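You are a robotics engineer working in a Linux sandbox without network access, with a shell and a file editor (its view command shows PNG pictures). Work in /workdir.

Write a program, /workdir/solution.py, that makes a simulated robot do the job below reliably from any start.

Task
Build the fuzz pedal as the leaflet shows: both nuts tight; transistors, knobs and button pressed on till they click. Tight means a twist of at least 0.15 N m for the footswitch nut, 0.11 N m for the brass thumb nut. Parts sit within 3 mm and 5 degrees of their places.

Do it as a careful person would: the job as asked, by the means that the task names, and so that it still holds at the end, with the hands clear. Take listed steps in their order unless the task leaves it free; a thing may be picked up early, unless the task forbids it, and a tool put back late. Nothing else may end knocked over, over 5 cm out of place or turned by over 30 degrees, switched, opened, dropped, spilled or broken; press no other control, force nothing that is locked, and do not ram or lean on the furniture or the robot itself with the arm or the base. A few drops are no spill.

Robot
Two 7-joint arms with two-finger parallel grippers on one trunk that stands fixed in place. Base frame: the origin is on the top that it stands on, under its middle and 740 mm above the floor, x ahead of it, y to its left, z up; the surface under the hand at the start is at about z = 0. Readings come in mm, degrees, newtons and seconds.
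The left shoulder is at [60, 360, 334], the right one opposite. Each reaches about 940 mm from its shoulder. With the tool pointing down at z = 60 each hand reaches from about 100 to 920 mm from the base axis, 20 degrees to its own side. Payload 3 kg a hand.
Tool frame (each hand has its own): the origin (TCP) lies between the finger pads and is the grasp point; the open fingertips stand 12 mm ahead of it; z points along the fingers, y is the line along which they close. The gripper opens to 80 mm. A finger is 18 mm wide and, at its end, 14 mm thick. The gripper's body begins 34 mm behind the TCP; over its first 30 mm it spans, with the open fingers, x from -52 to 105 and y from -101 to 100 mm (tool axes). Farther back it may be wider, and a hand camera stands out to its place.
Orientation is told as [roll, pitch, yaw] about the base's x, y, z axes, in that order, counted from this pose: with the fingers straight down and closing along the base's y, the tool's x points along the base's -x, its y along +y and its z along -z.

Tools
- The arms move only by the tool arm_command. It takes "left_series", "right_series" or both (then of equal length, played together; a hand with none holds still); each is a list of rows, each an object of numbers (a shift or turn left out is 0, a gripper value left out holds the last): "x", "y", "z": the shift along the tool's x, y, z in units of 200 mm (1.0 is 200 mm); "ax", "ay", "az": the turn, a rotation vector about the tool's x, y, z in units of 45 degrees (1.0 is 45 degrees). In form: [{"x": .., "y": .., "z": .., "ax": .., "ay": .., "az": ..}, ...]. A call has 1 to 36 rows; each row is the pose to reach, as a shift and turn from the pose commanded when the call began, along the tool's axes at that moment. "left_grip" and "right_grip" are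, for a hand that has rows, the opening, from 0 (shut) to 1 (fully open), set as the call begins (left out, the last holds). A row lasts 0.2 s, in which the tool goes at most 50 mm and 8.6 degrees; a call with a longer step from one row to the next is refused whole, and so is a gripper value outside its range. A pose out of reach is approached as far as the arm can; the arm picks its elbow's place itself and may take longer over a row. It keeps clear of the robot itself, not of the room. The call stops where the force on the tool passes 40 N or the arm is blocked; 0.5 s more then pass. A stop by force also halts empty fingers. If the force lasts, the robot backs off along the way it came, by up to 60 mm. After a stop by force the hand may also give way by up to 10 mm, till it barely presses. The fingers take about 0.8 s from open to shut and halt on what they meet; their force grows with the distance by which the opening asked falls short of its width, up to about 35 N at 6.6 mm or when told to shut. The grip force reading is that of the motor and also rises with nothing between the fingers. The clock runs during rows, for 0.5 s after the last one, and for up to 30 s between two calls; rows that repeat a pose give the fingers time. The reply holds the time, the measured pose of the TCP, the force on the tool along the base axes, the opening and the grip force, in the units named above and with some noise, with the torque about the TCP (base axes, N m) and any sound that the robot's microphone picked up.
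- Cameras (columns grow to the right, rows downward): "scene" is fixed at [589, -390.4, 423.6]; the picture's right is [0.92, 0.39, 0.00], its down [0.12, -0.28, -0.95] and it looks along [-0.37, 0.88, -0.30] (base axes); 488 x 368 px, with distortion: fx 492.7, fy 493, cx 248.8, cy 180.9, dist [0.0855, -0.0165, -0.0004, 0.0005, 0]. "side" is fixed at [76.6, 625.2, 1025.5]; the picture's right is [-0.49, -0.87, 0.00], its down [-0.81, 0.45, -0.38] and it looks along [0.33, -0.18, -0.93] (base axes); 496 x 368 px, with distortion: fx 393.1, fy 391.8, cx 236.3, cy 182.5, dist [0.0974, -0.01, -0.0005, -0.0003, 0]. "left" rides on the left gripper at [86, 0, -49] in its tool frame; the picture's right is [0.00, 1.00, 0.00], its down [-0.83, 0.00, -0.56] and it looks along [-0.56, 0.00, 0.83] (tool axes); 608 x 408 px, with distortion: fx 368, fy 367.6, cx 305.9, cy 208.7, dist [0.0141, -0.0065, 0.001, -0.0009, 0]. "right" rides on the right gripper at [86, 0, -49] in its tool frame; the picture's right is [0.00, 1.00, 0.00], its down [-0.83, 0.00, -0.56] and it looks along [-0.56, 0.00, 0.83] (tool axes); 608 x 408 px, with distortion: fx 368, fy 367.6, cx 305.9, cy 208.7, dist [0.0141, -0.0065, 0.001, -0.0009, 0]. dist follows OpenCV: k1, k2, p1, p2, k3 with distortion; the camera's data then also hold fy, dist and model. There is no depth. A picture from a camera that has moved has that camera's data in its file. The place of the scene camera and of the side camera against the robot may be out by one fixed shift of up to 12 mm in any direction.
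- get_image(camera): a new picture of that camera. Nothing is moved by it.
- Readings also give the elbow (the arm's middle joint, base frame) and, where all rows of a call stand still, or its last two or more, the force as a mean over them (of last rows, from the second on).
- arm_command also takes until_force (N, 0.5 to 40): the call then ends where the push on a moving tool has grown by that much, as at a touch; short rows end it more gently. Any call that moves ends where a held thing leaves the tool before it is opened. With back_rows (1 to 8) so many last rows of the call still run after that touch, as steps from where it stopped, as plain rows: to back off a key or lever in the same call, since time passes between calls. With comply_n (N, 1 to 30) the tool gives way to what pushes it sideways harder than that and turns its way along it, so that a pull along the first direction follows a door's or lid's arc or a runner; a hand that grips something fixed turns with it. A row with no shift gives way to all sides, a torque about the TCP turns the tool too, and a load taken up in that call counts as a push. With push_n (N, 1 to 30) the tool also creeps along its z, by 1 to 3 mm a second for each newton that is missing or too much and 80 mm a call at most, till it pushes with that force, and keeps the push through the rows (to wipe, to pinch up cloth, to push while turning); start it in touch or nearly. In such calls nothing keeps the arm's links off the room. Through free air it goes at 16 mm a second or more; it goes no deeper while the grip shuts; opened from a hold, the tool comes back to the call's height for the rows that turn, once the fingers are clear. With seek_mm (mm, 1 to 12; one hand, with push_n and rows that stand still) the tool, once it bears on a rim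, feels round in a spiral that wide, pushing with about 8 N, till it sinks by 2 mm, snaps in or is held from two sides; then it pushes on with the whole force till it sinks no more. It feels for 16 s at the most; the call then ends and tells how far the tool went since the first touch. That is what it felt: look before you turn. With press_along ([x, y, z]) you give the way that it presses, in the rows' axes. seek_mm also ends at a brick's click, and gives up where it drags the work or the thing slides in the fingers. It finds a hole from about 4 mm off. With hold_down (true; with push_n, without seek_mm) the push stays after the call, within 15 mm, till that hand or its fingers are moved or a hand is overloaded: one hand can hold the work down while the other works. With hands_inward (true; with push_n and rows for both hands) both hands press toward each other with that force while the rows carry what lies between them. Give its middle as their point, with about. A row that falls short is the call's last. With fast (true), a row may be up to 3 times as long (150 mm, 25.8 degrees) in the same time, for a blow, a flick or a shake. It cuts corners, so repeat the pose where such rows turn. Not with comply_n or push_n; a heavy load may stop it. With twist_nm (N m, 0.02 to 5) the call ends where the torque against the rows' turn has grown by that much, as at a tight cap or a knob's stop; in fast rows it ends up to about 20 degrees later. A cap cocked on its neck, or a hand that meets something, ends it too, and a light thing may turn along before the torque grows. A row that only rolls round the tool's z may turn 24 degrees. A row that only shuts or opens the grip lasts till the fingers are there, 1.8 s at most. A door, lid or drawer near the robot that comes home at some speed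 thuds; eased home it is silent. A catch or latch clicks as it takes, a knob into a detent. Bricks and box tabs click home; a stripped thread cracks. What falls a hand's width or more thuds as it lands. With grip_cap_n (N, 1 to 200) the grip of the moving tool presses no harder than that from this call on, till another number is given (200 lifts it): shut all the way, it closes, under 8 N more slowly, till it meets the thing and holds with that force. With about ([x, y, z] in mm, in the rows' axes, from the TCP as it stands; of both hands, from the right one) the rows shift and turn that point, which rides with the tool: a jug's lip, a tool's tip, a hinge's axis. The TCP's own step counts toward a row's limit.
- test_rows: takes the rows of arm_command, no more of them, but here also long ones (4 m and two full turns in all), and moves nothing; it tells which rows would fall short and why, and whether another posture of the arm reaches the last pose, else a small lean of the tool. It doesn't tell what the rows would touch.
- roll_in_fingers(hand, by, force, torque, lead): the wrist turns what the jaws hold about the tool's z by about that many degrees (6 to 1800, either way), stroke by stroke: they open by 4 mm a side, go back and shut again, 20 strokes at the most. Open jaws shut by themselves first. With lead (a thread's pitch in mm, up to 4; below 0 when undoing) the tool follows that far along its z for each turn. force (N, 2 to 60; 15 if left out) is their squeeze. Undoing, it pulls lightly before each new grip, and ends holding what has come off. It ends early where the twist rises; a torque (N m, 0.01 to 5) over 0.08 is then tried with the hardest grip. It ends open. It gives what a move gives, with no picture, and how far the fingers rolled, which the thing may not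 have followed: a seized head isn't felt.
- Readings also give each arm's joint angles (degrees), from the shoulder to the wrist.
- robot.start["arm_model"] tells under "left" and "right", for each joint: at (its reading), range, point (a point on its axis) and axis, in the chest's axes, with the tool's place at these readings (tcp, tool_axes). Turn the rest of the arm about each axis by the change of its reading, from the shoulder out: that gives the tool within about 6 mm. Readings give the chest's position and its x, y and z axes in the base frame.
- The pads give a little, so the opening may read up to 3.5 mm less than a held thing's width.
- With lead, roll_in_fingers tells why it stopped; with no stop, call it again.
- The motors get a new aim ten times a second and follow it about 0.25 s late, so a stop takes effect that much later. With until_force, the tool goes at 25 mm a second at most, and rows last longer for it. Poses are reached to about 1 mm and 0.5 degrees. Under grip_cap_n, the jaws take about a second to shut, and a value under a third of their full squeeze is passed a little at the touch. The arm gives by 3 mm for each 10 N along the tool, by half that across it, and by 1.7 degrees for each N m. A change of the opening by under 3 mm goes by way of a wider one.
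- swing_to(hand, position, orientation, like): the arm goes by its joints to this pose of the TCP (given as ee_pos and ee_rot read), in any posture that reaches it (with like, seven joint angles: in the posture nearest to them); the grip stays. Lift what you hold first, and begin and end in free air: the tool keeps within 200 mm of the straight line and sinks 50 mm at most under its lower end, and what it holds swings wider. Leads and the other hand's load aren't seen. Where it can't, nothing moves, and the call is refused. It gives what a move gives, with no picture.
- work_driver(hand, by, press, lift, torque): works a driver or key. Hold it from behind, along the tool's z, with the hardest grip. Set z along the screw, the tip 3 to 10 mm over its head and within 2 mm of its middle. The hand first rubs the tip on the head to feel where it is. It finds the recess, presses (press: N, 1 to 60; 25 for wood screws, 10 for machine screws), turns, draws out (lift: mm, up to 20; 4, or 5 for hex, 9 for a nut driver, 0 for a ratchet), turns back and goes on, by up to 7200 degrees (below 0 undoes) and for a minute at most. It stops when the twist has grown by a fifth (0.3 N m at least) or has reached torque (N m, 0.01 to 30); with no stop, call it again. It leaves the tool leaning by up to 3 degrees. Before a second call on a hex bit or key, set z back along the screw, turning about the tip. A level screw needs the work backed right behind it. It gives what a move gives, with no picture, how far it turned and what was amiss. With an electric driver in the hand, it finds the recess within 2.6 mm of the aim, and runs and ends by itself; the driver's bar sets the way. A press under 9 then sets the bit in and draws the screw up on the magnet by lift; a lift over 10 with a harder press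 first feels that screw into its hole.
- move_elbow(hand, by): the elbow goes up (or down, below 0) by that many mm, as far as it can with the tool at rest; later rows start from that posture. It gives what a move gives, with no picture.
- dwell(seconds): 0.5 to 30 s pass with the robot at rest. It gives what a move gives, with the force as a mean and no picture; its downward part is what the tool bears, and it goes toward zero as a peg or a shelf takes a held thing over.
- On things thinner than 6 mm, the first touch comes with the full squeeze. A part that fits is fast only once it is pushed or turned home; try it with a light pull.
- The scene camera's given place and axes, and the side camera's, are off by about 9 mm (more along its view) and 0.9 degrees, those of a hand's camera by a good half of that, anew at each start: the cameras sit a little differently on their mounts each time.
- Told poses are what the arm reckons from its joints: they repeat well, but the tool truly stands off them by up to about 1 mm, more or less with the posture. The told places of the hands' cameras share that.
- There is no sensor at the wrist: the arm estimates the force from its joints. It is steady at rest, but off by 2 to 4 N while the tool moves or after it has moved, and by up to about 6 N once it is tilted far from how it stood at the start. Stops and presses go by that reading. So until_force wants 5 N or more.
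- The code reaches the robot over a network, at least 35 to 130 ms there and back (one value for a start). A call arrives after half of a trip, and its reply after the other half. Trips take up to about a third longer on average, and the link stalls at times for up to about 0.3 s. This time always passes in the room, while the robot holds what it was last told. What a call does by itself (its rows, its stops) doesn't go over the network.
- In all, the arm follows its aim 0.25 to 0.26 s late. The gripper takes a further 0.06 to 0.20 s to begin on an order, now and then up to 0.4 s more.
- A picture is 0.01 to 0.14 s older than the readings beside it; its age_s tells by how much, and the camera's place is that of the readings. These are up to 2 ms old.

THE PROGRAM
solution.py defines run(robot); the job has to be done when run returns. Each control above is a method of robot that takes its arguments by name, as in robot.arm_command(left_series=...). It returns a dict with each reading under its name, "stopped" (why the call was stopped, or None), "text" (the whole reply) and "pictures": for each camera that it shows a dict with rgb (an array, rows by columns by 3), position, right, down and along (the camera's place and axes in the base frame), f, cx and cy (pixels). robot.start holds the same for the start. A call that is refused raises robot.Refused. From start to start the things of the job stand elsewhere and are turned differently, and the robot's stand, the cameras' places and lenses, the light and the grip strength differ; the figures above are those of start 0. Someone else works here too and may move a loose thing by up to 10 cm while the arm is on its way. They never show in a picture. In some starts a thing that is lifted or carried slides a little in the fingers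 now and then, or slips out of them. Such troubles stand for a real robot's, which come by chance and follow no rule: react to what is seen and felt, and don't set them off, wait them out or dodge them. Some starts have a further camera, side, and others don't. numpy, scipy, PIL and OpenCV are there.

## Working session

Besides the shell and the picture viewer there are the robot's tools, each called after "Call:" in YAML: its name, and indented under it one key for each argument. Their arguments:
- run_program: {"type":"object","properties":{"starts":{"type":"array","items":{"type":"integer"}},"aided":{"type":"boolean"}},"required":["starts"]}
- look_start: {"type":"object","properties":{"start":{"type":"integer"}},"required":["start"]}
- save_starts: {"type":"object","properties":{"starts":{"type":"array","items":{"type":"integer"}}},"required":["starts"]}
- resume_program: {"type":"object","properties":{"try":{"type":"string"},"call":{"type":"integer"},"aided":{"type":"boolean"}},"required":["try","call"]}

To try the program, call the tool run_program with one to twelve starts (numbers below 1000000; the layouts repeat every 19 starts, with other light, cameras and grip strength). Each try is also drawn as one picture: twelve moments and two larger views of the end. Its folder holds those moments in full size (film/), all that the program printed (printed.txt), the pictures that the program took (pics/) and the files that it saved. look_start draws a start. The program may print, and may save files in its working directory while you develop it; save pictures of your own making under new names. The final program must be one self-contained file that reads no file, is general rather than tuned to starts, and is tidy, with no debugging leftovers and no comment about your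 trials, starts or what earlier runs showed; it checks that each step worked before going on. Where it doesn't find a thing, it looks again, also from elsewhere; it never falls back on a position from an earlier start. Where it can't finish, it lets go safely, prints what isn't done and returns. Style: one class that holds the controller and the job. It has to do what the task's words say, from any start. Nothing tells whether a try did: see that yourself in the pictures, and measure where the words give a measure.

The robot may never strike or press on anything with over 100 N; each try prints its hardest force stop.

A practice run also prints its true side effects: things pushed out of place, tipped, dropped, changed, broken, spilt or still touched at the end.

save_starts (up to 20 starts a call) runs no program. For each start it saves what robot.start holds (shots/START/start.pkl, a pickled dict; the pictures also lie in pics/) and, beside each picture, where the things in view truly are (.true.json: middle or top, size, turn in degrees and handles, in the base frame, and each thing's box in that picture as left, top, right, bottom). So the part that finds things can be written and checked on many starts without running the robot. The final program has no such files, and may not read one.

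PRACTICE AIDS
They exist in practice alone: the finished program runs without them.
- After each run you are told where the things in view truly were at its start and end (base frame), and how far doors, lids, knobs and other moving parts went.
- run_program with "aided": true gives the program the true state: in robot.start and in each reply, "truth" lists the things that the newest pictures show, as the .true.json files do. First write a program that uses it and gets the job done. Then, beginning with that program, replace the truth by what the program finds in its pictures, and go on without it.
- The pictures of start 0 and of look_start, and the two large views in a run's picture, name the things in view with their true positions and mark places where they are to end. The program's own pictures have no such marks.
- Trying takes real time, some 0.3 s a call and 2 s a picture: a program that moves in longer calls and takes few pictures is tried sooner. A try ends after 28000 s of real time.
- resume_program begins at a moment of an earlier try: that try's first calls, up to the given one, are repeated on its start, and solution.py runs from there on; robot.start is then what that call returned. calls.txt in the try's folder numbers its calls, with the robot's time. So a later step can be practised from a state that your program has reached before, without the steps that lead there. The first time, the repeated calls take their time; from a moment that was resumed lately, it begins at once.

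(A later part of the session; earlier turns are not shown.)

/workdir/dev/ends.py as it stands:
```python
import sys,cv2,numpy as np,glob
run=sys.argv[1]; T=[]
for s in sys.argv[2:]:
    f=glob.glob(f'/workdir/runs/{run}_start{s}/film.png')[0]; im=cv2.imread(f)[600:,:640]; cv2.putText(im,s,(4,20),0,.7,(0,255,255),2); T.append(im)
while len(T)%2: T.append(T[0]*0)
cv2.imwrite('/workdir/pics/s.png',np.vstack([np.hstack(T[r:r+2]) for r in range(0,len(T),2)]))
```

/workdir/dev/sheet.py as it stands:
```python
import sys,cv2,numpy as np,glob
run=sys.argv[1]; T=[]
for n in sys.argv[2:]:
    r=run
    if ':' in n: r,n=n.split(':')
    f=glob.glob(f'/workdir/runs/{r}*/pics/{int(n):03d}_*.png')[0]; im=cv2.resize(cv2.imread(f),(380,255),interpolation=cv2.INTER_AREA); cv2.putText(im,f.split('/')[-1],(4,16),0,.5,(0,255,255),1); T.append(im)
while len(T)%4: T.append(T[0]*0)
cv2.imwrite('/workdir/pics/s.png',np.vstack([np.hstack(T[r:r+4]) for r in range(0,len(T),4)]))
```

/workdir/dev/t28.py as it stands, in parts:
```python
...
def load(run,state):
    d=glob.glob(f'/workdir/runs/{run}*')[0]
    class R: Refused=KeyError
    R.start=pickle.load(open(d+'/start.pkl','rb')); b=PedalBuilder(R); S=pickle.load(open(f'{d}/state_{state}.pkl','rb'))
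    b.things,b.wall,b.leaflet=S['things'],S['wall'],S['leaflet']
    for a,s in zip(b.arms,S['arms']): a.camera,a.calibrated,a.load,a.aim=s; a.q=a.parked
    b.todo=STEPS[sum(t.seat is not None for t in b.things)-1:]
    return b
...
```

Call:
run_program:
  starts: [222,223,224,225,226,227,228,229,230,231,232,233]

```text
start 222: the program ran to its end; ended at 3179 s after 1597 calls; force stops 0; side effects: none; picture: runs/077_start222/film.png
truly, at the start (base frame, mm): pedal base middle [310.0, 176.0, 29.0], turned -92.0 degrees; pedal battery middle [168.0, 268.0, 9.0], turned 6.0 degrees; fuzz circuit board middle [337.0, 41.0, 18.0], turned 32.0 degrees; spacer middle [315.0, -88.0, 9.0], turned -52.0 degrees; spacer middle [483.0, 30.0, 9.0], turned 69.0 degrees; footswitch middle [334.0, -45.0, 25.0], turned -41.0 degrees; pedal cover middle [298.0, 329.0, 22.0], turned -89.0 degrees; transistor middle [211.0, 69.0, 8.0], turned -4.0 degrees; pedal knob middle [444.0, 394.0, 8.0], turned -91.0 degrees; transistor middle [235.0, 102.0, 8.0], turned 126.0 degrees; pedal knob middle [440.0, 92.0, 8.0], turned -47.0 degrees; footswitch nut middle [272.0, 258.0, 5.0], turned -106.0 degrees; brass thumb nut middle [372.0, 263.0, 6.0], turned -78.0 degrees; footswitch button middle [328.0, 401.0, 6.0], turned 86.0 degrees; pedal leaflet middle [620.0, 170.0, 133.0], turned -90.0 degrees; switch tip middle [436.0, -135.0, 9.0], turned -90.0 degrees
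truly, at the end (base frame, mm): pedal base middle [360.0, 176.0, 29.0], turned -92.0 degrees; pedal battery middle [153.0, 350.0, 9.0], turned 6.0 degrees; fuzz circuit board middle [337.0, 41.0, 18.0], turned 32.0 degrees; spacer middle [315.0, -88.0, 9.0], turned -52.0 degrees; spacer middle [483.0, 30.0, 9.0], turned 69.0 degrees; footswitch middle [334.0, -45.0, 25.0], turned -41.0 degrees; pedal cover middle [336.0, 281.0, 34.0], turned 180.0 degrees; transistor middle [211.0, 69.0, 8.0], turned -4.0 degrees; pedal knob middle [444.0, 394.0, 8.0], turned -91.0 degrees; transistor middle [235.0, 102.0, 8.0], turned 126.0 degrees; pedal knob middle [440.0, 92.0, 8.0], turned -47.0 degrees; footswitch nut middle [272.0, 258.0, 5.0], turned -106.0 degrees; brass thumb nut middle [370.0, 252.0, 6.0], turned -97.0 degrees
Setback: the battery is not where it was.
Setback: the battery is out of reach.
Setback: the battery is out of reach.
Setback: the cover slipped out of the fingers.
Setback: the footswitch nut does not rest as it seemed.
Setback: the footswitch nut is not where it was.
Setback: the fingers did not close on the footswitch nut.
Setback: the footswitch nut does not rest as it seemed.
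Setback: the footswitch nut is not where it was.
Setback: the footswitch nut does not rest as it seemed.
Setback: the footswitch nut does not rest as it seemed.
Setback: the footswitch nut is not where it was.
Setback: the footswitch nut is not where it was.
Setback: the footswitch nut does not rest as it seemed.
Setback: there is no room for this grip on the footswitch nut.
Setback: the footswitch nut is not where it was.
Setback: there is no room to turn the footswitch nut over.
Setback: the footswitch nut is not where it was.
Setback: the battery is out of reach.
Setback: the battery is out of reach.
Setback: the battery is out of reach.
Setback: the battery is out of reach.
Setback: the battery is out of reach.
Setback: the cover slipped out of the fingers.
Setback: the battery is out of reach.
Setback: the battery is out of reach.
Setback: the cover slipped out of the fingers.
Setback: the cover is nowhere to be seen.
Setback: the cover is nowhere to be seen.
Setback: the cover is nowhere to be seen.
Not done: battery, board, transistor, transistor, spacer, spacer, footswitch, cover, thumb nut, footswitch nut, knob, knob, button.

start 223: the program ran to its end; ended at 1224 s after 757 calls; force stops 0; side effects: none; picture: runs/077_start223/film.png
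truly, at the start (base frame, mm): pedal base middle [361.0, 171.0, 29.0], turned -82.0 degrees; pedal battery middle [347.0, 40.0, 9.0], turned 92.0 degrees; fuzz circuit board middle [174.0, 58.0, 18.0], turned -149.0 degrees; spacer middle [305.0, 92.0, 9.0], turned 65.0 degrees; spacer middle [142.0, 212.0, 9.0], turned -6.0 degrees; footswitch middle [468.0, -92.0, 25.0], turned -173.0 degrees; pedal cover middle [335.0, 368.0, 22.0], turned -26.0 degrees; transistor middle [186.0, 200.0, 8.0], turned 145.0 degrees; pedal knob middle [491.0, 442.0, 8.0], turned -93.0 degrees; transistor middle [257.0, 241.0, 8.0], turned 112.0 degrees; pedal knob middle [194.0, 446.0, 8.0], turned -67.0 degrees; footswitch nut middle [457.0, 384.0, 5.0], turned -10.0 degrees; brass thumb nut middle [567.0, 449.0, 6.0], turned 129.0 degrees; footswitch button middle [496.0, 230.0, 6.0], turned -6.0 degrees; pedal leaflet middle [620.0, 170.0, 133.0], turned -90.0 degrees; switch tip middle [436.0, -135.0, 9.0], turned -90.0 degrees
truly, at the end (base frame, mm): pedal base middle [376.0, 235.0, 29.0], turned -87.0 degrees; pedal battery middle [406.0, 237.0, 15.0], turned -86.0 degrees; fuzz circuit board middle [404.0, 237.0, 44.0], turned -86.0 degrees; spacer middle [362.0, 234.0, 37.0], turned 141.0 degrees; spacer middle [446.0, 240.0, 37.0], turned -91.0 degrees; footswitch middle [314.0, 231.0, 43.0], turned 180.0 degrees; pedal cover middle [376.0, 235.0, 28.0], turned -87.0 degrees; transistor middle [386.0, 250.0, 36.0], turned 134.0 degrees; pedal knob middle [413.0, 252.0, 59.0], turned 135.0 degrees; transistor middle [387.0, 223.0, 36.0], turned 89.0 degrees; pedal knob middle [415.0, 224.0, 59.0], turned -77.0 degrees; footswitch nut middle [314.0, 231.0, 53.0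], turned 92.0 degrees; brass thumb nut middle [446.0, 239.0, 54.0], turned 134.0 degrees; footswitch button middle [314.0, 231.0, 67.0], turned 178.0 degrees
Setback: the base is not where it was.
Fitted the battery.
Fitted the board.
Fitted the transistor.
Fitted the transistor.
Fitted the spacer.
Fitted the spacer.
Fitted the footswitch.
Fitted the cover.
Fitted the thumb nut.
Fitted the footswitch nut.
Fitted the knob.
Fitted the knob.
Fitted the button.

start 224: the program ran to its end; ended at 1088 s after 651 calls; force stops 0; side effects: none; picture: runs/077_start224/film.png
truly, at the start (base frame, mm): pedal base middle [343.0, 181.0, 29.0], turned -91.0 degrees; pedal battery middle [440.0, 67.0, 9.0], turned 142.0 degrees; fuzz circuit board middle [185.0, 264.0, 18.0], turned -171.0 degrees; spacer middle [335.0, 26.0, 9.0], turned 109.0 degrees; spacer middle [178.0, 163.0, 9.0], turned -11.0 degrees; footswitch middle [151.0, 73.0, 25.0], turned -141.0 degrees; pedal cover middle [355.0, 308.0, 22.0], turned 110.0 degrees; transistor middle [368.0, -28.0, 8.0], turned 11.0 degrees; pedal knob middle [257.0, 114.0, 8.0], turned -48.0 degrees; transistor middle [285.0, -94.0, 8.0], turned -26.0 degrees; pedal knob middle [232.0, 418.0, 8.0], turned 133.0 degrees; footswitch nut middle [203.0, 58.0, 5.0], turned -150.0 degrees; brass thumb nut middle [382.0, 41.0, 6.0], turned 21.0 degrees; footswitch button middle [384.0, 455.0, 6.0], turned -177.0 degrees; pedal leaflet middle [611.0, 182.0, 133.0], turned -87.0 degrees; switch tip middle [436.0, -135.0, 9.0], turned -90.0 degrees
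truly, at the end (base frame, mm): pedal base middle [344.0, 182.0, 29.0], turned -90.0 degrees; pedal battery middle [374.0, 183.0, 15.0], turned -90.0 degrees; fuzz circuit board middle [372.0, 182.0, 44.0], turned -90.0 degrees; spacer middle [414.0, 182.0, 37.0], turned 127.0 degrees; spacer middle [330.0, 182.0, 37.0], turned 48.0 degrees; footswitch middle [282.0, 183.0, 43.0], turned 176.0 degrees; pedal cover middle [344.0, 183.0, 28.0], turned -91.0 degrees; transistor middle [354.0, 195.0, 36.0], turned 25.0 degrees; pedal knob middle [382.0, 167.0, 59.0], turned -63.0 degrees; transistor middle [354.0, 168.0, 36.0], turned -12.0 degrees; pedal knob middle [382.0, 196.0, 59.0], turned -1.0 degrees; footswitch nut middle [282.0, 183.0, 53.0], turned 122.0 degrees; brass thumb nut middle [414.0, 182.0, 54.0], turned 2.0 degrees; footswitch button middle [282.0, 183.0, 67.0], turned 167.0 degrees
Fitted the battery.
Fitted the board.
Fitted the transistor.
Fitted the transistor.
Fitted the spacer.
Fitted the spacer.
Fitted the footswitch.
Fitted the cover.
Fitted the thumb nut.
Fitted the footswitch nut.
Fitted the knob.
Fitted the knob.
Fitted the button.

start 225: the program ran to its end; ended at 1305 s after 802 calls; force stops 0; side effects: none; picture: runs/077_start225/film.png
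truly, at the start (base frame, mm): pedal base middle [122.0, 129.0, 29.0], turned -16.0 degrees; pedal battery middle [314.0, 44.0, 9.0], turned 39.0 degrees; fuzz circuit board middle [413.0, 212.0, 18.0], turned 100.0 degrees; spacer middle [472.0, -29.0, 9.0], turned -92.0 degrees; spacer middle [263.0, 157.0, 9.0], turned -15.0 degrees; footswitch middle [166.0, 5.0, 25.0], turned 95.0 degrees; pedal cover middle [359.0, 477.0, 22.0], turned -93.0 degrees; transistor middle [332.0, 175.0, 8.0], turned -128.0 degrees; pedal knob middle [428.0, 351.0, 8.0], turned -121.0 degrees; transistor middle [450.0, 145.0, 8.0], turned -111.0 degrees; pedal knob middle [402.0, 150.0, 8.0], turned 79.0 degrees; footswitch nut middle [450.0, 105.0, 5.0], turned -176.0 degrees; brass thumb nut middle [421.0, 408.0, 6.0], turned -64.0 degrees; footswitch button middle [277.0, 320.0, 6.0], turned 138.0 degrees; pedal leaflet middle [613.0, 52.0, 133.0], turned -90.0 degrees; switch tip middle [436.0, -135.0, 9.0], turned -90.0 degrees
truly, at the end (base frame, mm): pedal base middle [169.0, 119.0, 29.0], turned -136.0 degrees; pedal battery middle [191.0, 97.0, 15.0], turned -136.0 degrees; fuzz circuit board middle [188.0, 100.0, 44.0], turned -136.0 degrees; spacer middle [218.0, 69.0, 37.0], turned -4.0 degrees; footswitch middle [126.0, 164.0, 43.0], turned 43.0 degrees; pedal cover middle [169.0, 120.0, 28.0], turned -136.0 degrees; pedal knob middle [185.0, 82.0, 59.0], turned -167.0 degrees; pedal knob middle [206.0, 103.0, 59.0], turned 167.0 degrees; footswitch nut middle [126.0, 164.0, 53.0], turned -112.0 degrees; brass thumb nut middle [218.0, 68.0, 54.0], turned -165.0 degrees; footswitch button middle [126.0, 164.0, 67.0], turned 77.0 degrees
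Fitted the battery.
Fitted the board.
Fitted the transistor.
Fitted the transistor.
Fitted the spacer.
Fitted the spacer.
Fitted the footswitch.
Fitted the cover.
Fitted the thumb nut.
Fitted the footswitch nut.
Fitted the knob.
Fitted the knob.
Fitted the button.

start 226: the program ran to its end; ended at 1396 s after 871 calls; force stops 0; side effects: none; picture: runs/077_start226/film.png
truly, at the start (base frame, mm): pedal base middle [289.0, 242.0, 29.0], turned -81.0 degrees; pedal battery middle [111.0, 216.0, 9.0], turned 78.0 degrees; fuzz circuit board middle [148.0, 551.0, 18.0], turned 126.0 degrees; spacer middle [411.0, 251.0, 9.0], turned -13.0 degrees; spacer middle [318.0, 68.0, 9.0], turned 79.0 degrees; footswitch middle [410.0, 362.0, 25.0], turned -51.0 degrees; pedal cover middle [291.0, 356.0, 22.0], turned -85.0 degrees; transistor middle [157.0, 294.0, 8.0], turned 40.0 degrees; pedal knob middle [266.0, 539.0, 8.0], turned -6.0 degrees; transistor middle [156.0, 117.0, 8.0], turned 58.0 degrees; pedal knob middle [255.0, 465.0, 8.0], turned -123.0 degrees; footswitch nut middle [161.0, 409.0, 5.0], turned -66.0 degrees; brass thumb nut middle [374.0, 437.0, 6.0], turned -14.0 degrees; footswitch button middle [435.0, 434.0, 6.0], turned 46.0 degrees; pedal leaflet middle [570.0, 270.0, 133.0], turned -90.0 degrees; switch tip middle [386.0, -35.0, 9.0], turned -90.0 degrees
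truly, at the end (base frame, mm): pedal base middle [290.0, 204.0, 29.0], turned -112.0 degrees; pedal battery middle [319.0, 193.0, 15.0], turned 68.0 degrees; spacer middle [356.0, 178.0, 37.0], turned -6.0 degrees; spacer middle [278.0, 209.0, 37.0], turned 177.0 degrees; footswitch middle [233.0, 226.0, 43.0], turned 65.0 degrees; pedal cover middle [291.0, 203.0, 28.0], turned -112.0 degrees; pedal knob middle [332.0, 203.0, 59.0], turned -57.0 degrees; pedal knob middle [321.0, 176.0, 59.0], turned 120.0 degrees; footswitch nut middle [233.0, 226.0, 53.0], turned 159.0 degrees; brass thumb nut middle [356.0, 178.0, 54.0], turned -93.0 degrees; footswitch button middle [233.0, 226.0, 67.0], turned -171.0 degrees
Setback: the base slipped out of the fingers.
Fitted the battery.
Fitted the board.
Fitted the transistor.
Fitted the transistor.
Fitted the spacer.
Fitted the spacer.
Fitted the footswitch.
Fitted the cover.
Fitted the thumb nut.
Fitted the footswitch nut.
Fitted the knob.
Fitted the knob.
Fitted the button.

start 227: the program ran to its end; ended at 1474 s after 936 calls; force stops 0; side effects: none; picture: runs/077_start227/film.png
truly, at the start (base frame, mm): pedal base middle [461.0, 733.0, 29.0], turned -90.0 degrees; pedal battery middle [350.0, 322.0, 9.0], turned -87.0 degrees; fuzz circuit board middle [180.0, 375.0, 18.0], turned 10.0 degrees; spacer middle [406.0, 445.0, 9.0], turned 84.0 degrees; spacer middle [268.0, 323.0, 9.0], turned 164.0 degrees; footswitch middle [445.0, 285.0, 25.0], turned 99.0 degrees; pedal cover middle [140.0, 627.0, 22.0], turned -78.0 degrees; transistor middle [264.0, 483.0, 8.0], turned 30.0 degrees; pedal knob middle [410.0, 367.0, 8.0], turned 91.0 degrees; transistor middle [187.0, 265.0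, 8.0], turned 169.0 degrees; pedal knob middle [442.0, 459.0, 8.0], turned 161.0 degrees; footswitch nut middle [282.0, 364.0, 5.0], turned -138.0 degrees; brass thumb nut middle [360.0, 420.0, 6.0], turned 140.0 degrees; footswitch button middle [388.0, 490.0, 6.0], turned 145.0 degrees; guitar leaflet middle [620.0, -150.0, 133.0], turned -90.0 degrees; pedal leaflet middle [620.0, 470.0, 133.0], turned -90.0 degrees
truly, at the end (base frame, mm): pedal base middle [382.0, 639.0, 29.0], turned -32.0 degrees; pedal battery middle [398.0, 665.0, 15.0], turned -31.0 degrees; fuzz circuit board middle [397.0, 663.0, 44.0], turned -32.0 degrees; spacer middle [375.0, 627.0, 37.0], turned 82.0 degrees; spacer middle [420.0, 699.0, 37.0], turned 133.0 degrees; footswitch middle [350.0, 587.0, 43.0], turned 147.0 degrees; pedal cover middle [383.0, 639.0, 28.0], turned -32.0 degrees; transistor middle [377.0, 655.0, 36.0], turned -17.0 degrees; pedal knob middle [415.0, 664.0, 59.0], turned 149.0 degrees; transistor middle [399.0, 641.0, 36.0], turned 23.0 degrees; pedal knob middle [391.0, 679.0, 59.0], turned 174.0 degrees; footswitch nut middle [350.0, 587.0, 53.0], turned -143.0 degrees; brass thumb nut middle [419.0, 699.0, 54.0], turned -85.0 degrees; footswitch button middle [350.0, 587.0, 67.0], turned 157.0 degrees
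Setback: the base is not where it was.
Fitted the battery.
Fitted the board.
Fitted the transistor.
Fitted the transistor.
Fitted the spacer.
Fitted the spacer.
Fitted the footswitch.
Fitted the cover.
Fitted the thumb nut.
Fitted the footswitch nut.
Fitted the knob.
Fitted the knob.
Fitted the button.

start 228: the program ran to its end; ended at 438 s after 240 calls; force stops 0; side effects: none; picture: runs/077_start228/film.png
truly, at the start (base frame, mm): pedal base middle [224.0, 680.0, 29.0], turned -179.0 degrees; pedal battery middle [407.0, 278.0, 9.0], turned 88.0 degrees; fuzz circuit board middle [267.0, 399.0, 18.0], turned 128.0 degrees; spacer middle [439.0, 616.0, 9.0], turned 2.0 degrees; spacer middle [382.0, 512.0, 9.0], turned 148.0 degrees; footswitch middle [213.0, 314.0, 25.0], turned 126.0 degrees; pedal cover middle [398.0, 704.0, 22.0], turned -91.0 degrees; transistor middle [410.0, 457.0, 8.0], turned 12.0 degrees; pedal knob middle [211.0, 530.0, 8.0], turned 126.0 degrees; transistor middle [296.0, 226.0, 8.0], turned 54.0 degrees; pedal knob middle [261.0, 510.0, 8.0], turned -89.0 degrees; footswitch nut middle [408.0, 572.0, 5.0], turned 139.0 degrees; brass thumb nut middle [358.0, 555.0, 6.0], turned 83.0 degrees; footswitch button middle [171.0, 532.0, 6.0], turned -84.0 degrees; guitar leaflet middle [620.0, -150.0, 133.0], turned -90.0 degrees; black pickup middle [396.0, 95.0, 16.0], turned -94.0 degrees
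truly, at the end (base frame, mm): pedal base middle [170.0, 685.0, 29.0], turned 94.0 degrees; pedal battery middle [140.0, 683.0, 15.0], turned 94.0 degrees; fuzz circuit board middle [142.0, 683.0, 44.0], turned 94.0 degrees; spacer middle [439.0, 616.0, 9.0], turned 2.0 degrees; spacer middle [382.0, 512.0, 9.0], turned 148.0 degrees; footswitch middle [213.0, 314.0, 25.0], turned 126.0 degrees; pedal cover middle [398.0, 704.0, 22.0], turned -91.0 degrees; transistor middle [161.0, 671.0, 36.0], turned 91.0 degrees; pedal knob middle [211.0, 530.0, 8.0], turned 126.0 degrees; transistor middle [255.0, 615.0, 5.0], turned 93.0 degrees; pedal knob middle [261.0, 510.0, 8.0], turned -89.0 degrees; footswitch nut middle [408.0, 572.0, 5.0], turned 139.0 degrees; brass thumb nut middle [358.0, 555.0, 6.0], turned 83.0 degrees; footswitch button middle [171.0, 532.0, 6.0], turned -84.0 degrees
Fitted the battery.
Setback: the board is not where it was.
Fitted the board.
Fitted the transistor.
Setback: the arm has no room for a move.
Setback: the arm has no room for a move.
Setback: the arm has no room for a move.
Setback: the arm has no room for a move.
Setback: the arm has no room for a move.
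Setback: the arm has no room for a move.
Setback: the arm has no room for a move.
Setback: the arm has no room for a move.
Setback: the arm has no room for a move.
Setback: the arm has no room for a move.
Not done: transistor, spacer, spacer, footswitch, cover, thumb nut, footswitch nut, knob, knob, button.

start 229: the program ran to its end; ended at 294 s after 144 calls; force stops 0; side effects: none; picture: runs/077_start229/film.png
truly, at the start (base frame, mm): pedal base middle [254.0, 181.0, 29.0], turned -105.0 degrees; pedal battery middle [425.0, 125.0, 9.0], turned 81.0 degrees; fuzz circuit board middle [414.0, 41.0, 18.0], turned 87.0 degrees; spacer middle [468.0, -38.0, 9.0], turned 107.0 degrees; spacer middle [97.0, 52.0, 9.0], turned -55.0 degrees; footswitch middle [495.0, -82.0, 25.0], turned 51.0 degrees; pedal cover middle [347.0, 280.0, 22.0], turned -88.0 degrees; transistor middle [311.0, 3.0, 8.0], turned 75.0 degrees; pedal knob middle [232.0, 332.0, 8.0], turned 67.0 degrees; transistor middle [325.0, 58.0, 8.0], turned 25.0 degrees; pedal knob middle [204.0, 282.0, 8.0], turned -14.0 degrees; footswitch nut middle [494.0, 486.0, 5.0], turned -106.0 degrees; brass thumb nut middle [355.0, 356.0, 6.0], turned -53.0 degrees; footswitch button middle [290.0, 383.0, 6.0], turned -141.0 degrees; pedal leaflet middle [622.0, 141.0, 133.0], turned -90.0 degrees; switch tip middle [436.0, -135.0, 9.0], turned -90.0 degrees
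truly, at the end (base frame, mm): pedal base middle [254.0, 181.0, 29.0], turned -105.0 degrees; pedal battery middle [425.0, 125.0, 9.0], turned 81.0 degrees; fuzz circuit board middle [414.0, 41.0, 18.0], turned 87.0 degrees; spacer middle [468.0, -38.0, 9.0], turned 107.0 degrees; spacer middle [97.0, 52.0, 9.0], turned -55.0 degrees; footswitch middle [495.0, -82.0, 25.0], turned 51.0 degrees; pedal cover middle [347.0, 280.0, 22.0], turned -88.0 degrees; transistor middle [311.0, 3.0, 8.0], turned 75.0 degrees; pedal knob middle [232.0, 332.0, 8.0], turned 67.0 degrees; transistor middle [325.0, 58.0, 8.0], turned 25.0 degrees; pedal knob middle [223.0, 231.0, 8.0], turned 57.0 degrees; footswitch nut middle [494.0, 486.0, 5.0], turned -106.0 degrees; brass thumb nut middle [355.0, 356.0, 6.0], turned -53.0 degrees; footswitch button middle [290.0, 383.0, 6.0], turned -141.0 degrees
Setback: the knob slipped out of the fingers.
Setback: the fingers met something on the way to the knob.
Setback: the fingers met something on the way to the knob.
Setback: the fingers met something on the way to the knob.
Setback: the fingers met something on the way to the knob.
Setback: the knob does not rest as it seemed.
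Setback: the knob does not rest as it seemed.
Setback: the knob does not rest as it seemed.
Setback: the knob does not rest as it seemed.
Setback: the knob does not rest as it seemed.
Setback: the knob does not rest as it seemed.
Setback: the knob does not rest as it seemed.
Not done: battery, board, transistor, transistor, spacer, spacer, footswitch, cover, thumb nut, footswitch nut, knob, knob, button.

start 230: the program ran to its end; ended at 1092 s after 745 calls; force stops 0; side effects: none; picture: runs/077_start230/film.png
truly, at the start (base frame, mm): pedal base middle [313.0, 183.0, 29.0], turned -86.0 degrees; pedal battery middle [438.0, 264.0, 9.0], turned 89.0 degrees; fuzz circuit board middle [319.0, 403.0, 18.0], turned -67.0 degrees; spacer middle [266.0, 48.0, 9.0], turned -40.0 degrees; spacer middle [477.0, 159.0, 9.0], turned -134.0 degrees; footswitch middle [331.0, 304.0, 25.0], turned 2.0 degrees; pedal cover middle [459.0, 393.0, 22.0], turned 177.0 degrees; transistor middle [209.0, 416.0, 8.0], turned 64.0 degrees; pedal knob middle [135.0, 436.0, 8.0], turned -178.0 degrees; transistor middle [496.0, 196.0, 8.0], turned 79.0 degrees; pedal knob middle [183.0, 267.0, 8.0], turned -23.0 degrees; footswitch nut middle [444.0, 525.0, 5.0], turned 117.0 degrees; brass thumb nut middle [304.0, 545.0, 6.0], turned 101.0 degrees; footswitch button middle [349.0, 531.0, 6.0], turned 172.0 degrees; pedal leaflet middle [620.0, 270.0, 133.0], turned -90.0 degrees; switch tip middle [436.0, -35.0, 9.0], turned -90.0 degrees
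truly, at the end (base frame, mm): pedal base middle [313.0, 183.0, 29.0], turned -86.0 degrees; pedal battery middle [343.0, 186.0, 15.0], turned -86.0 degrees; fuzz circuit board middle [339.0, 185.0, 44.0], turned -87.0 degrees; spacer middle [299.0, 182.0, 37.0], turned 39.0 degrees; spacer middle [383.0, 189.0, 37.0], turned -115.0 degrees; footswitch middle [250.0, 179.0, 43.0], turned 4.0 degrees; pedal cover middle [420.0, 365.0, 22.0], turned 72.0 degrees; transistor middle [323.0, 170.0, 36.0], turned 37.0 degrees; pedal knob middle [135.0, 436.0, 8.0], turned -178.0 degrees; transistor middle [321.0, 197.0, 36.0], turned 99.0 degrees; pedal knob middle [183.0, 267.0, 8.0], turned -23.0 degrees; footswitch nut middle [444.0, 525.0, 5.0], turned 117.0 degrees; brass thumb nut middle [304.0, 545.0, 6.0], turned 101.0 degrees; footswitch button middle [349.0, 531.0, 6.0], turned 172.0 degrees
Fitted the battery.
Setback: the board slipped out of the fingers.
Setback: the board is not where it was.
Setback: the board has slid in the fingers.
Fitted the board.
Fitted the transistor.
Fitted the transistor.
Fitted the spacer.
Fitted the spacer.
Fitted the footswitch.
Setback: the cover slipped out of the fingers.
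Setback: the cover did not go in.
Setback: the cover did not go in.
Setback: the cover did not go in.
Setback: the cover did not go in.
Setback: the cover did not go in.
Setback: the cover did not go in.
Setback: the cover did not go in.
Not done: cover, thumb nut, footswitch nut, knob, knob, button.

start 231: the program ran to its end; ended at 1264 s after 816 calls; force stops 0; side effects: none; picture: runs/077_start231/film.png
truly, at the start (base frame, mm): pedal base middle [286.0, 208.0, 29.0], turned 92.0 degrees; pedal battery middle [435.0, 274.0, 9.0], turned 29.0 degrees; fuzz circuit board middle [233.0, -33.0, 18.0], turned -178.0 degrees; spacer middle [384.0, 61.0, 9.0], turned -169.0 degrees; spacer middle [409.0, 177.0, 9.0], turned 39.0 degrees; footswitch middle [482.0, -78.0, 25.0], turned -169.0 degrees; pedal cover middle [378.0, 412.0, 22.0], turned -155.0 degrees; transistor middle [299.0, 20.0, 8.0], turned -33.0 degrees; pedal knob middle [248.0, 457.0, 8.0], turned 6.0 degrees; transistor middle [473.0, 194.0, 8.0], turned -154.0 degrees; pedal knob middle [97.0, 189.0, 8.0], turned 20.0 degrees; footswitch nut middle [409.0, 129.0, 5.0], turned -113.0 degrees; brass thumb nut middle [438.0, 219.0, 6.0], turned 35.0 degrees; footswitch button middle [195.0, 306.0, 6.0], turned -13.0 degrees; pedal leaflet middle [601.0, 221.0, 133.0], turned -88.0 degrees; switch tip middle [436.0, -135.0, 9.0], turned -90.0 degrees
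truly, at the end (base frame, mm): pedal base middle [287.0, 208.0, 29.0], turned 91.0 degrees; pedal battery middle [257.0, 207.0, 15.0], turned 91.0 degrees; fuzz circuit board middle [260.0, 207.0, 44.0], turned 91.0 degrees; spacer middle [301.0, 208.0, 37.0], turned -153.0 degrees; spacer middle [217.0, 206.0, 37.0], turned 84.0 degrees; footswitch middle [349.0, 209.0, 43.0], turned 178.0 degrees; pedal cover middle [287.0, 208.0, 28.0], turned 91.0 degrees; transistor middle [278.0, 194.0, 36.0], turned -18.0 degrees; pedal knob middle [249.0, 222.0, 59.0], turned 110.0 degrees; transistor middle [277.0, 221.0, 36.0], turned -138.0 degrees; pedal knob middle [250.0, 193.0, 59.0], turned 20.0 degrees; footswitch nut middle [349.0, 209.0, 53.0], turned -158.0 degrees; brass thumb nut middle [217.0, 206.0, 54.0], turned 96.0 degrees; footswitch button middle [349.0, 209.0, 67.0], turned -13.0 degrees
Setback: the button is not where it was.
Fitted the battery.
Fitted the board.
Fitted the transistor.
Fitted the transistor.
Fitted the spacer.
Fitted the spacer.
Fitted the footswitch.
Fitted the cover.
Fitted the thumb nut.
Fitted the footswitch nut.
Fitted the knob.
Fitted the knob.
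Fitted the button.

start 232: the program ran to its end; ended at 1459 s after 916 calls; force stops 0; side effects: none; picture: runs/077_start232/film.png
truly, at the start (base frame, mm): pedal base middle [308.0, 112.0, 29.0], turned 2.0 degrees; pedal battery middle [184.0, 65.0, 9.0], turned -151.0 degrees; fuzz circuit board middle [445.0, 1.0, 18.0], turned 89.0 degrees; spacer middle [195.0, 294.0, 9.0], turned -19.0 degrees; spacer middle [359.0, 231.0, 9.0], turned -111.0 degrees; footswitch middle [408.0, -91.0, 25.0], turned 74.0 degrees; pedal cover middle [443.0, 371.0, 22.0], turned -3.0 degrees; transistor middle [405.0, 179.0, 8.0], turned -7.0 degrees; pedal knob middle [423.0, 225.0, 8.0], turned -41.0 degrees; transistor middle [465.0, 69.0, 8.0], turned 179.0 degrees; pedal knob middle [161.0, 133.0, 8.0], turned 50.0 degrees; footswitch nut middle [259.0, 334.0, 5.0], turned 104.0 degrees; brass thumb nut middle [251.0, 396.0, 6.0], turned 84.0 degrees; footswitch button middle [306.0, 268.0, 6.0], turned -47.0 degrees; pedal leaflet middle [617.0, 96.0, 133.0], turned -90.0 degrees; switch tip middle [436.0, -135.0, 9.0], turned -90.0 degrees
truly, at the end (base frame, mm): pedal base middle [309.0, 112.0, 29.0], turned 0.0 degrees; pedal battery middle [309.0, 143.0, 15.0], turned 0.0 degrees; fuzz circuit board middle [309.0, 140.0, 44.0], turned 0.0 degrees; spacer middle [309.0, 182.0, 37.0], turned -32.0 degrees; spacer middle [309.0, 98.0, 37.0], turned -107.0 degrees; footswitch middle [309.0, 50.0, 43.0], turned 87.0 degrees; pedal cover middle [309.0, 113.0, 28.0], turned 0.0 degrees; transistor middle [296.0, 123.0, 36.0], turned -1.0 degrees; pedal knob middle [324.0, 151.0, 59.0], turned -101.0 degrees; transistor middle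 [323.0, 123.0, 36.0], turned -150.0 degrees; pedal knob middle [295.0, 151.0, 59.0], turned 35.0 degrees; footswitch nut middle [309.0, 50.0, 53.0], turned -11.0 degrees; brass thumb nut middle [308.0, 182.0, 54.0], turned 83.0 degrees; footswitch button middle [309.0, 50.0, 67.0], turned -62.0 degrees
Setback: the battery has slid in the fingers.
Fitted the battery.
Fitted the board.
Fitted the transistor.
Fitted the transistor.
Fitted the spacer.
Fitted the spacer.
Fitted the footswitch.
Fitted the cover.
Fitted the thumb nut.
Fitted the footswitch nut.
Fitted the knob.
Fitted the knob.
Fitted the button.

start 233: the program ran to its end; ended at 1187 s after 766 calls; force stops 0; side effects: none; picture: runs/077_start233/film.png
truly, at the start (base frame, mm): pedal base middle [412.0, 138.0, 29.0], turned 88.0 degrees; pedal battery middle [348.0, -1.0, 9.0], turned 138.0 degrees; fuzz circuit board middle [272.0, 291.0, 18.0], turned -84.0 degrees; spacer middle [261.0, -67.0, 9.0], turned 73.0 degrees; spacer middle [289.0, -36.0, 9.0], turned 76.0 degrees; footswitch middle [436.0, -5.0, 25.0], turned -68.0 degrees; pedal cover middle [119.0, 158.0, 22.0], turned -158.0 degrees; transistor middle [196.0, -110.0, 8.0], turned -47.0 degrees; pedal knob middle [372.0, 376.0, 8.0], turned -75.0 degrees; transistor middle [253.0, 186.0, 8.0], turned -79.0 degrees; pedal knob middle [297.0, 237.0, 8.0], turned -95.0 degrees; footswitch nut middle [200.0, 395.0, 5.0], turned 165.0 degrees; brass thumb nut middle [452.0, 246.0, 6.0], turned -81.0 degrees; footswitch button middle [210.0, 172.0, 6.0], turned 40.0 degrees; pedal leaflet middle [620.0, 170.0, 133.0], turned -90.0 degrees; switch tip middle [436.0, -135.0, 9.0], turned -90.0 degrees
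truly, at the end (base frame, mm): pedal base middle [412.0, 139.0, 29.0], turned 89.0 degrees; pedal battery middle [383.0, 140.0, 15.0], turned 89.0 degrees; fuzz circuit board middle [386.0, 140.0, 44.0], turned 88.0 degrees; spacer middle [343.0, 141.0, 37.0], turned 108.0 degrees; spacer middle [427.0, 139.0, 37.0], turned -168.0 degrees; footswitch middle [474.0, 138.0, 43.0], turned -93.0 degrees; pedal cover middle [413.0, 140.0, 28.0], turned 89.0 degrees; transistor middle [404.0, 153.0, 36.0], turned -34.0 degrees; pedal knob middle [376.0, 155.0, 59.0], turned -46.0 degrees; transistor middle [403.0, 126.0, 36.0], turned -95.0 degrees; pedal knob middle [375.0, 126.0, 59.0], turned -112.0 degrees; footswitch nut middle [474.0, 138.0, 53.0], turned -91.0 degrees; brass thumb nut middle [342.0, 141.0, 54.0], turned 96.0 degrees; footswitch button middle [474.0, 138.0, 67.0], turned 8.0 degrees
Fitted the battery.
Fitted the board.
Fitted the transistor.
Fitted the transistor.
Fitted the spacer.
Fitted the spacer.
Fitted the footswitch.
Fitted the cover.
Fitted the thumb nut.
Fitted the footswitch nut.
Fitted the knob.
Fitted the knob.
Fitted the button.
```

```bash
cd /workdir; python3 dev/ends.py 077 222 228 229 230; for s in 228 229 230; do echo; echo $s; ls runs/077_start$s/pics/*.png | sed 's/.*\///; s/.png//; s/_left/l/; s/_right/r/' | tail -42 | tr '\n' ' '; done; echo; tail -42 runs/077_start228/calls.txt | awk '{printf "%s %s %s;", $1,$2,substr($4,1,3)}'
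```

```text
228
078r 080r 086l 089l 092l 097l 103l 106l 109l 114l 116l 123l 127l 129l 131l 133l 136l 138l 141l 154l 156l 160l 163l 165l 173l 175l 177l 180l 184l 187l 197l 199l 202l 213l 215l 218l 234l 237l 240l 253l 255l 258l 
229
028r 030r 033r 035r 037r 041l 044l 046l 048l 051l 053l 056l 059l 061l 067r 070r 072r 074r 077r 079r 081r 085r 087r 090r 096r 098r 101r 103r 106r 112r 115r 122r 124r 130r 133r 141r 147r 150r 154r 159r 163r 166r 
230
403r 407l 410l 412l 415l 418l 421l 424l 426l 430l 434l 436l 478l 480l 483l 488l 490l 531l 533l 536l 540l 542l 586l 588l 592l 596l 598l 639l 641l 644l 648l 650l 691l 693l 696l 700l 702l 743l 745l 748l 752l 755l 
198 367.7 arm;199 370.0 arm;200 371.8 swi;201 376.1 swi;202 376.2 get;203 380.3 arm;204 380.3 get;205 381.8 arm;206 382.7 arm;207 382.8 get;208 385.3 swi;209 387.2 swi;210 389.7 swi;211 391.4 swi;212 392.9 swi;213 394.3 swi;214 397.4 arm;215 399.9 arm;216 400.8 arm;217 404.0 arm;218 405.4 swi;219 405.5 get;220 408.8 arm;221 408.8 get;222 410.2 arm;223 411.4 arm;224 411.5 get;225 414.0 swi;226 415.8 swi;227 418.3 swi;228 420.0 swi;229 421.6 swi;230 422.9 swi;231 426.0 arm;232 428.4 arm;233 429.6 arm;234 430.8 arm;235 431.8 arm;236 432.8 arm;237 433.9 arm;238 435.9 swi;239 438.4 swi;
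```

View /workdir/pics/s.png

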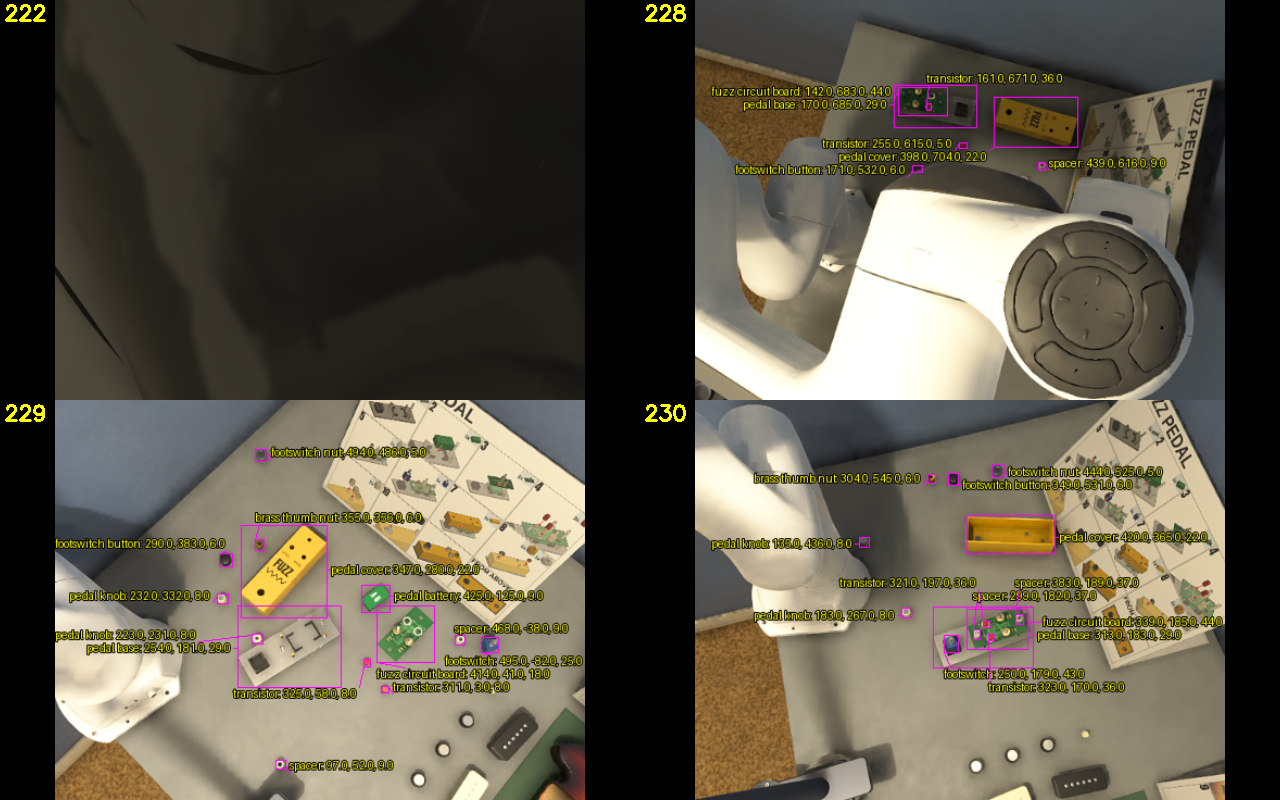

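```bash
cd /workdir; python3 dev/sheet.py 077_start229 106 112 115 122 124 130 133 141 147 150 163 166 077_start228:215 077_start228:234 077_start228:253 077_start228:258
```

```text
(no output)
```

View /workdir/pics/s.png

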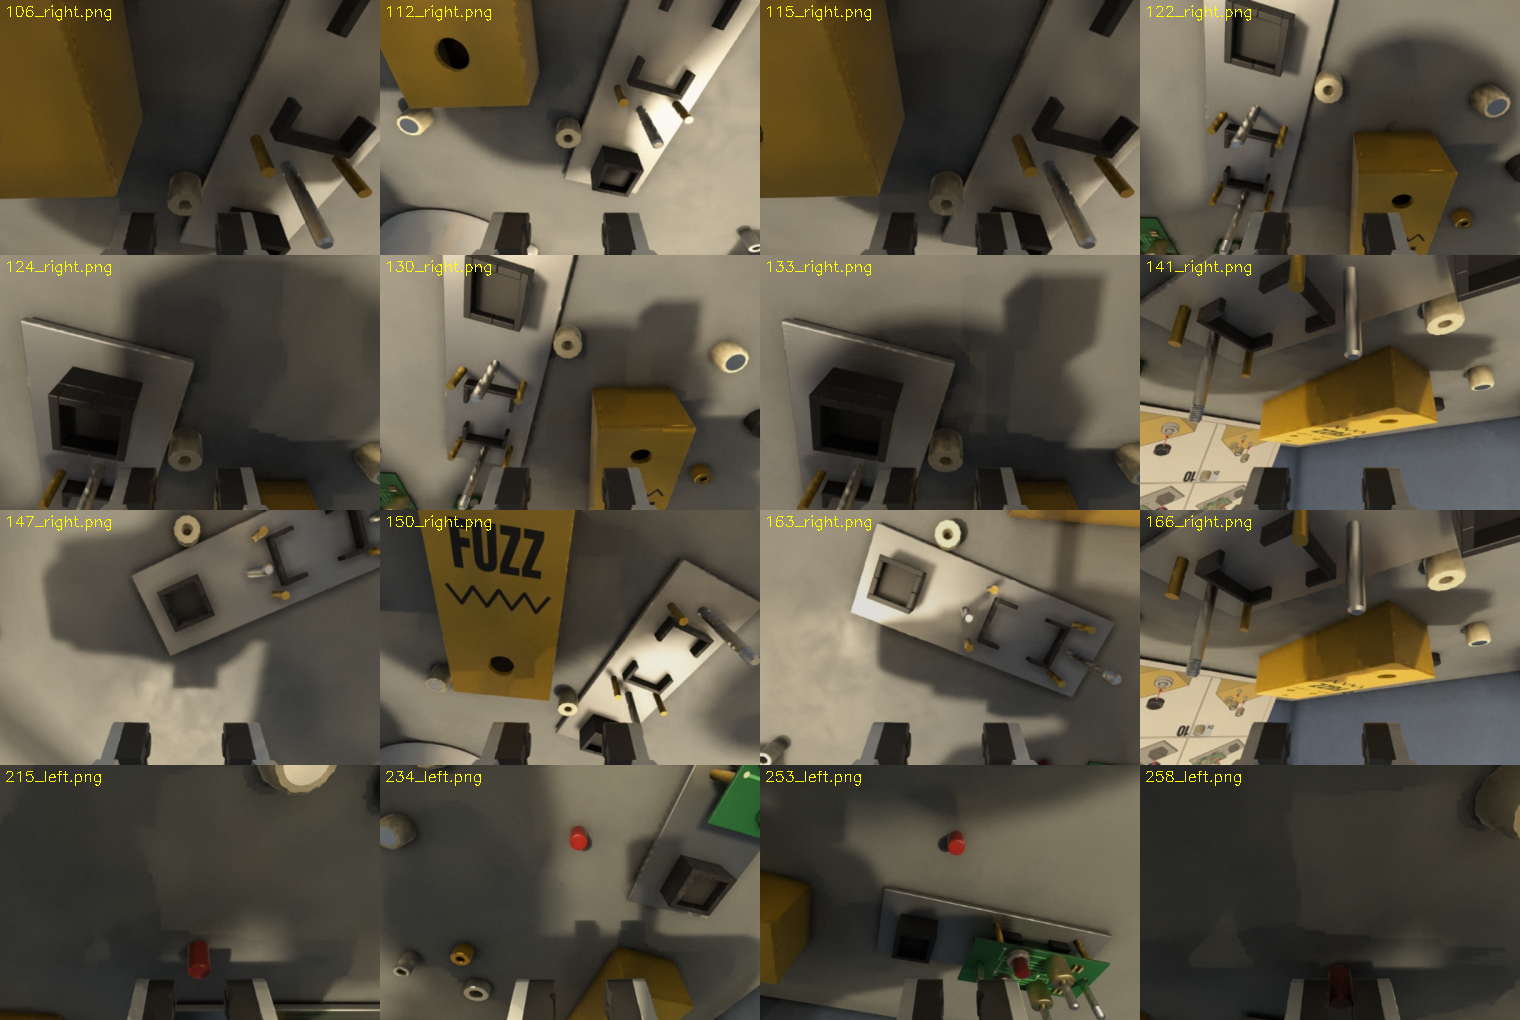

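```bash
cd /workdir; for n in 197 199 202 213 215 218 234 237 240 253 255 258; do f=$(ls runs/077_start228/pics/${n}_*.json); echo $(basename $f) $(python3 -c "
import json;d=json.load(open('$f'));print(d.get('position'),d.get('along'),d.get('right'))"); done; sed -n 160,200p runs/077_start228/calls.txt | awk '{printf "%s %s %s;", $1,$2,substr($4,1,3)}'; cat > solution.py <<'E'
def run(robot):
    s=robot.start
    print({k:s[k] for k in s if k.endswith(('ee_pos','ee_rot','angles','gap')) })
E
```

```text
197_left.json [357.6, 226.8, 187.8] [-0.1007, 0.0045, -0.9949] [0.0032, 1.0, 0.0042]
199_left.json [272.1, 227.2, 128.0] [-0.1002, 0.0042, -0.9949] [0.0023, 1.0, 0.004]
202_left.json [262.0, 227.2, 115.5] [-0.0995, 0.0038, -0.995] [0.002, 1.0, 0.0036]
213_left.json [234.0, 561.2, 139.6] [-0.0412, 0.5614, -0.8265] [-0.997, -0.078, -0.0033]
215_left.json [236.7, 526.0, 84.5] [-0.0443, 0.5602, -0.8271] [-0.9971, -0.0765, 0.0017]
218_left.json [236.9, 526.2, 68.0] [-0.0449, 0.5602, -0.8271] [-0.9971, -0.0767, 0.0022]
234_left.json [182.1, 595.3, 143.7] [0.5312, 0.1857, -0.8266] [-0.3336, 0.9427, -0.0027]
237_left.json [148.1, 584.3, 87.3] [0.5313, 0.1857, -0.8265] [-0.3338, 0.9426, -0.0028]
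240_left.json [147.0, 583.5, 72.1] [0.5311, 0.1852, -0.8268] [-0.3331, 0.9429, -0.0026]
253_left.json [245.5, 564.0, 143.7] [-0.1886, 0.5265, -0.829] [-0.9429, -0.3332, 0.0028]
255_left.json [256.8, 532.7, 87.6] [-0.1842, 0.5287, -0.8286] [-0.9431, -0.3326, -0.0026]
258_left.json [257.1, 531.1, 71.6] [-0.1846, 0.5287, -0.8285] [-0.9429, -0.3332, -0.0026]
160 305.8 arm;161 306.7 arm;162 307.5 arm;163 309.0 arm;164 310.2 arm;165 311.9 arm;166 320.2 swi;167 321.3 swi;168 321.4 get;169 323.2 arm;170 323.2 get;171 324.7 arm;172 325.7 arm;173 325.7 get;174 327.7 arm;175 328.8 swi;176 330.7 swi;177 331.7 swi;178 333.1 arm;179 335.7 arm;180 336.7 arm;181 337.9 arm;182 340.0 swi;183 340.1 get;184 344.2 arm;185 344.2 get;186 345.7 arm;187 346.9 arm;188 346.9 get;189 349.6 swi;190 352.2 swi;191 355.5 swi;192 357.3 swi;193 358.9 swi;194 360.3 swi;195 363.4 arm;196 365.5 arm;197 366.6 arm;198 367.7 arm;199 370.0 arm;200 371.8 swi;
```

Call:
resume_program:
  try: "077_start228"
  call: 206
  aided: true

```text
start 228: the program ran to its end; ended at 385 s after 0 calls; force stops 0; side effects: fz can1 is still touched; picture: runs/078_start228/film.png
truly, at the start (base frame, mm): pedal base middle [224.0, 680.0, 29.0], turned -179.0 degrees; pedal battery middle [407.0, 278.0, 9.0], turned 88.0 degrees; fuzz circuit board middle [267.0, 399.0, 18.0], turned 128.0 degrees; spacer middle [439.0, 616.0, 9.0], turned 2.0 degrees; spacer middle [382.0, 512.0, 9.0], turned 148.0 degrees; footswitch middle [213.0, 314.0, 25.0], turned 126.0 degrees; pedal cover middle [398.0, 704.0, 22.0], turned -91.0 degrees; transistor middle [410.0, 457.0, 8.0], turned 12.0 degrees; pedal knob middle [211.0, 530.0, 8.0], turned 126.0 degrees; transistor middle [296.0, 226.0,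 8.0], turned 54.0 degrees; pedal knob middle [261.0, 510.0, 8.0], turned -89.0 degrees; footswitch nut middle [408.0, 572.0, 5.0], turned 139.0 degrees; brass thumb nut middle [358.0, 555.0, 6.0], turned 83.0 degrees; footswitch button middle [171.0, 532.0, 6.0], turned -84.0 degrees; guitar leaflet middle [620.0, -150.0, 133.0], turned -90.0 degrees; black pickup middle [396.0, 95.0, 16.0], turned -94.0 degrees
truly, at the end (base frame, mm): pedal base middle [170.0, 685.0, 29.0], turned 94.0 degrees; pedal battery middle [140.0, 683.0, 15.0], turned 94.0 degrees; fuzz circuit board middle [142.0, 683.0, 44.0], turned 94.0 degrees; spacer middle [439.0, 616.0, 9.0], turned 2.0 degrees; spacer middle [382.0, 512.0, 9.0], turned 148.0 degrees; footswitch middle [213.0, 314.0, 25.0], turned 126.0 degrees; pedal cover middle [398.0, 704.0, 22.0], turned -91.0 degrees; transistor middle [161.0, 671.0, 36.0], turned 91.0 degrees; pedal knob middle [211.0, 530.0, 8.0], turned 126.0 degrees; transistor middle [230.0, 611.0, 8.0], turned 80.0 degrees; pedal knob middle [261.0, 510.0, 8.0], turned -89.0 degrees; footswitch nut middle [408.0, 572.0, 5.0], turned 139.0 degrees; brass thumb nut middle [358.0, 555.0, 6.0], turned 83.0 degrees; footswitch button middle [171.0, 532.0, 6.0], turned -84.0 degrees; pedal leaflet middle [610.0, 571.0, 133.0], turned -89.0 degrees; control knob middle [236.0, 165.0, 8.0], turned -90.0 degrees
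{'left_ee_pos': [228.0, 610.6, 21.7], 'left_ee_rot': [-0.4, 0.0, 19.4], 'left_finger_gap': 8.6, 'left_joint angles': [-21.4, 18.2, -17.5, 161.2, 75.3, 6.0, -93.9], 'right_ee_pos': [461.8, -360.3, 650.3], 'right_ee_rot': [-0.2, -15.1, 0.2], 'right_finger_gap': 80.0, 'right_joint angles': [0.0, -30.1, 0.1, 105.2, -0.2, 89.8, -0.2]}
```

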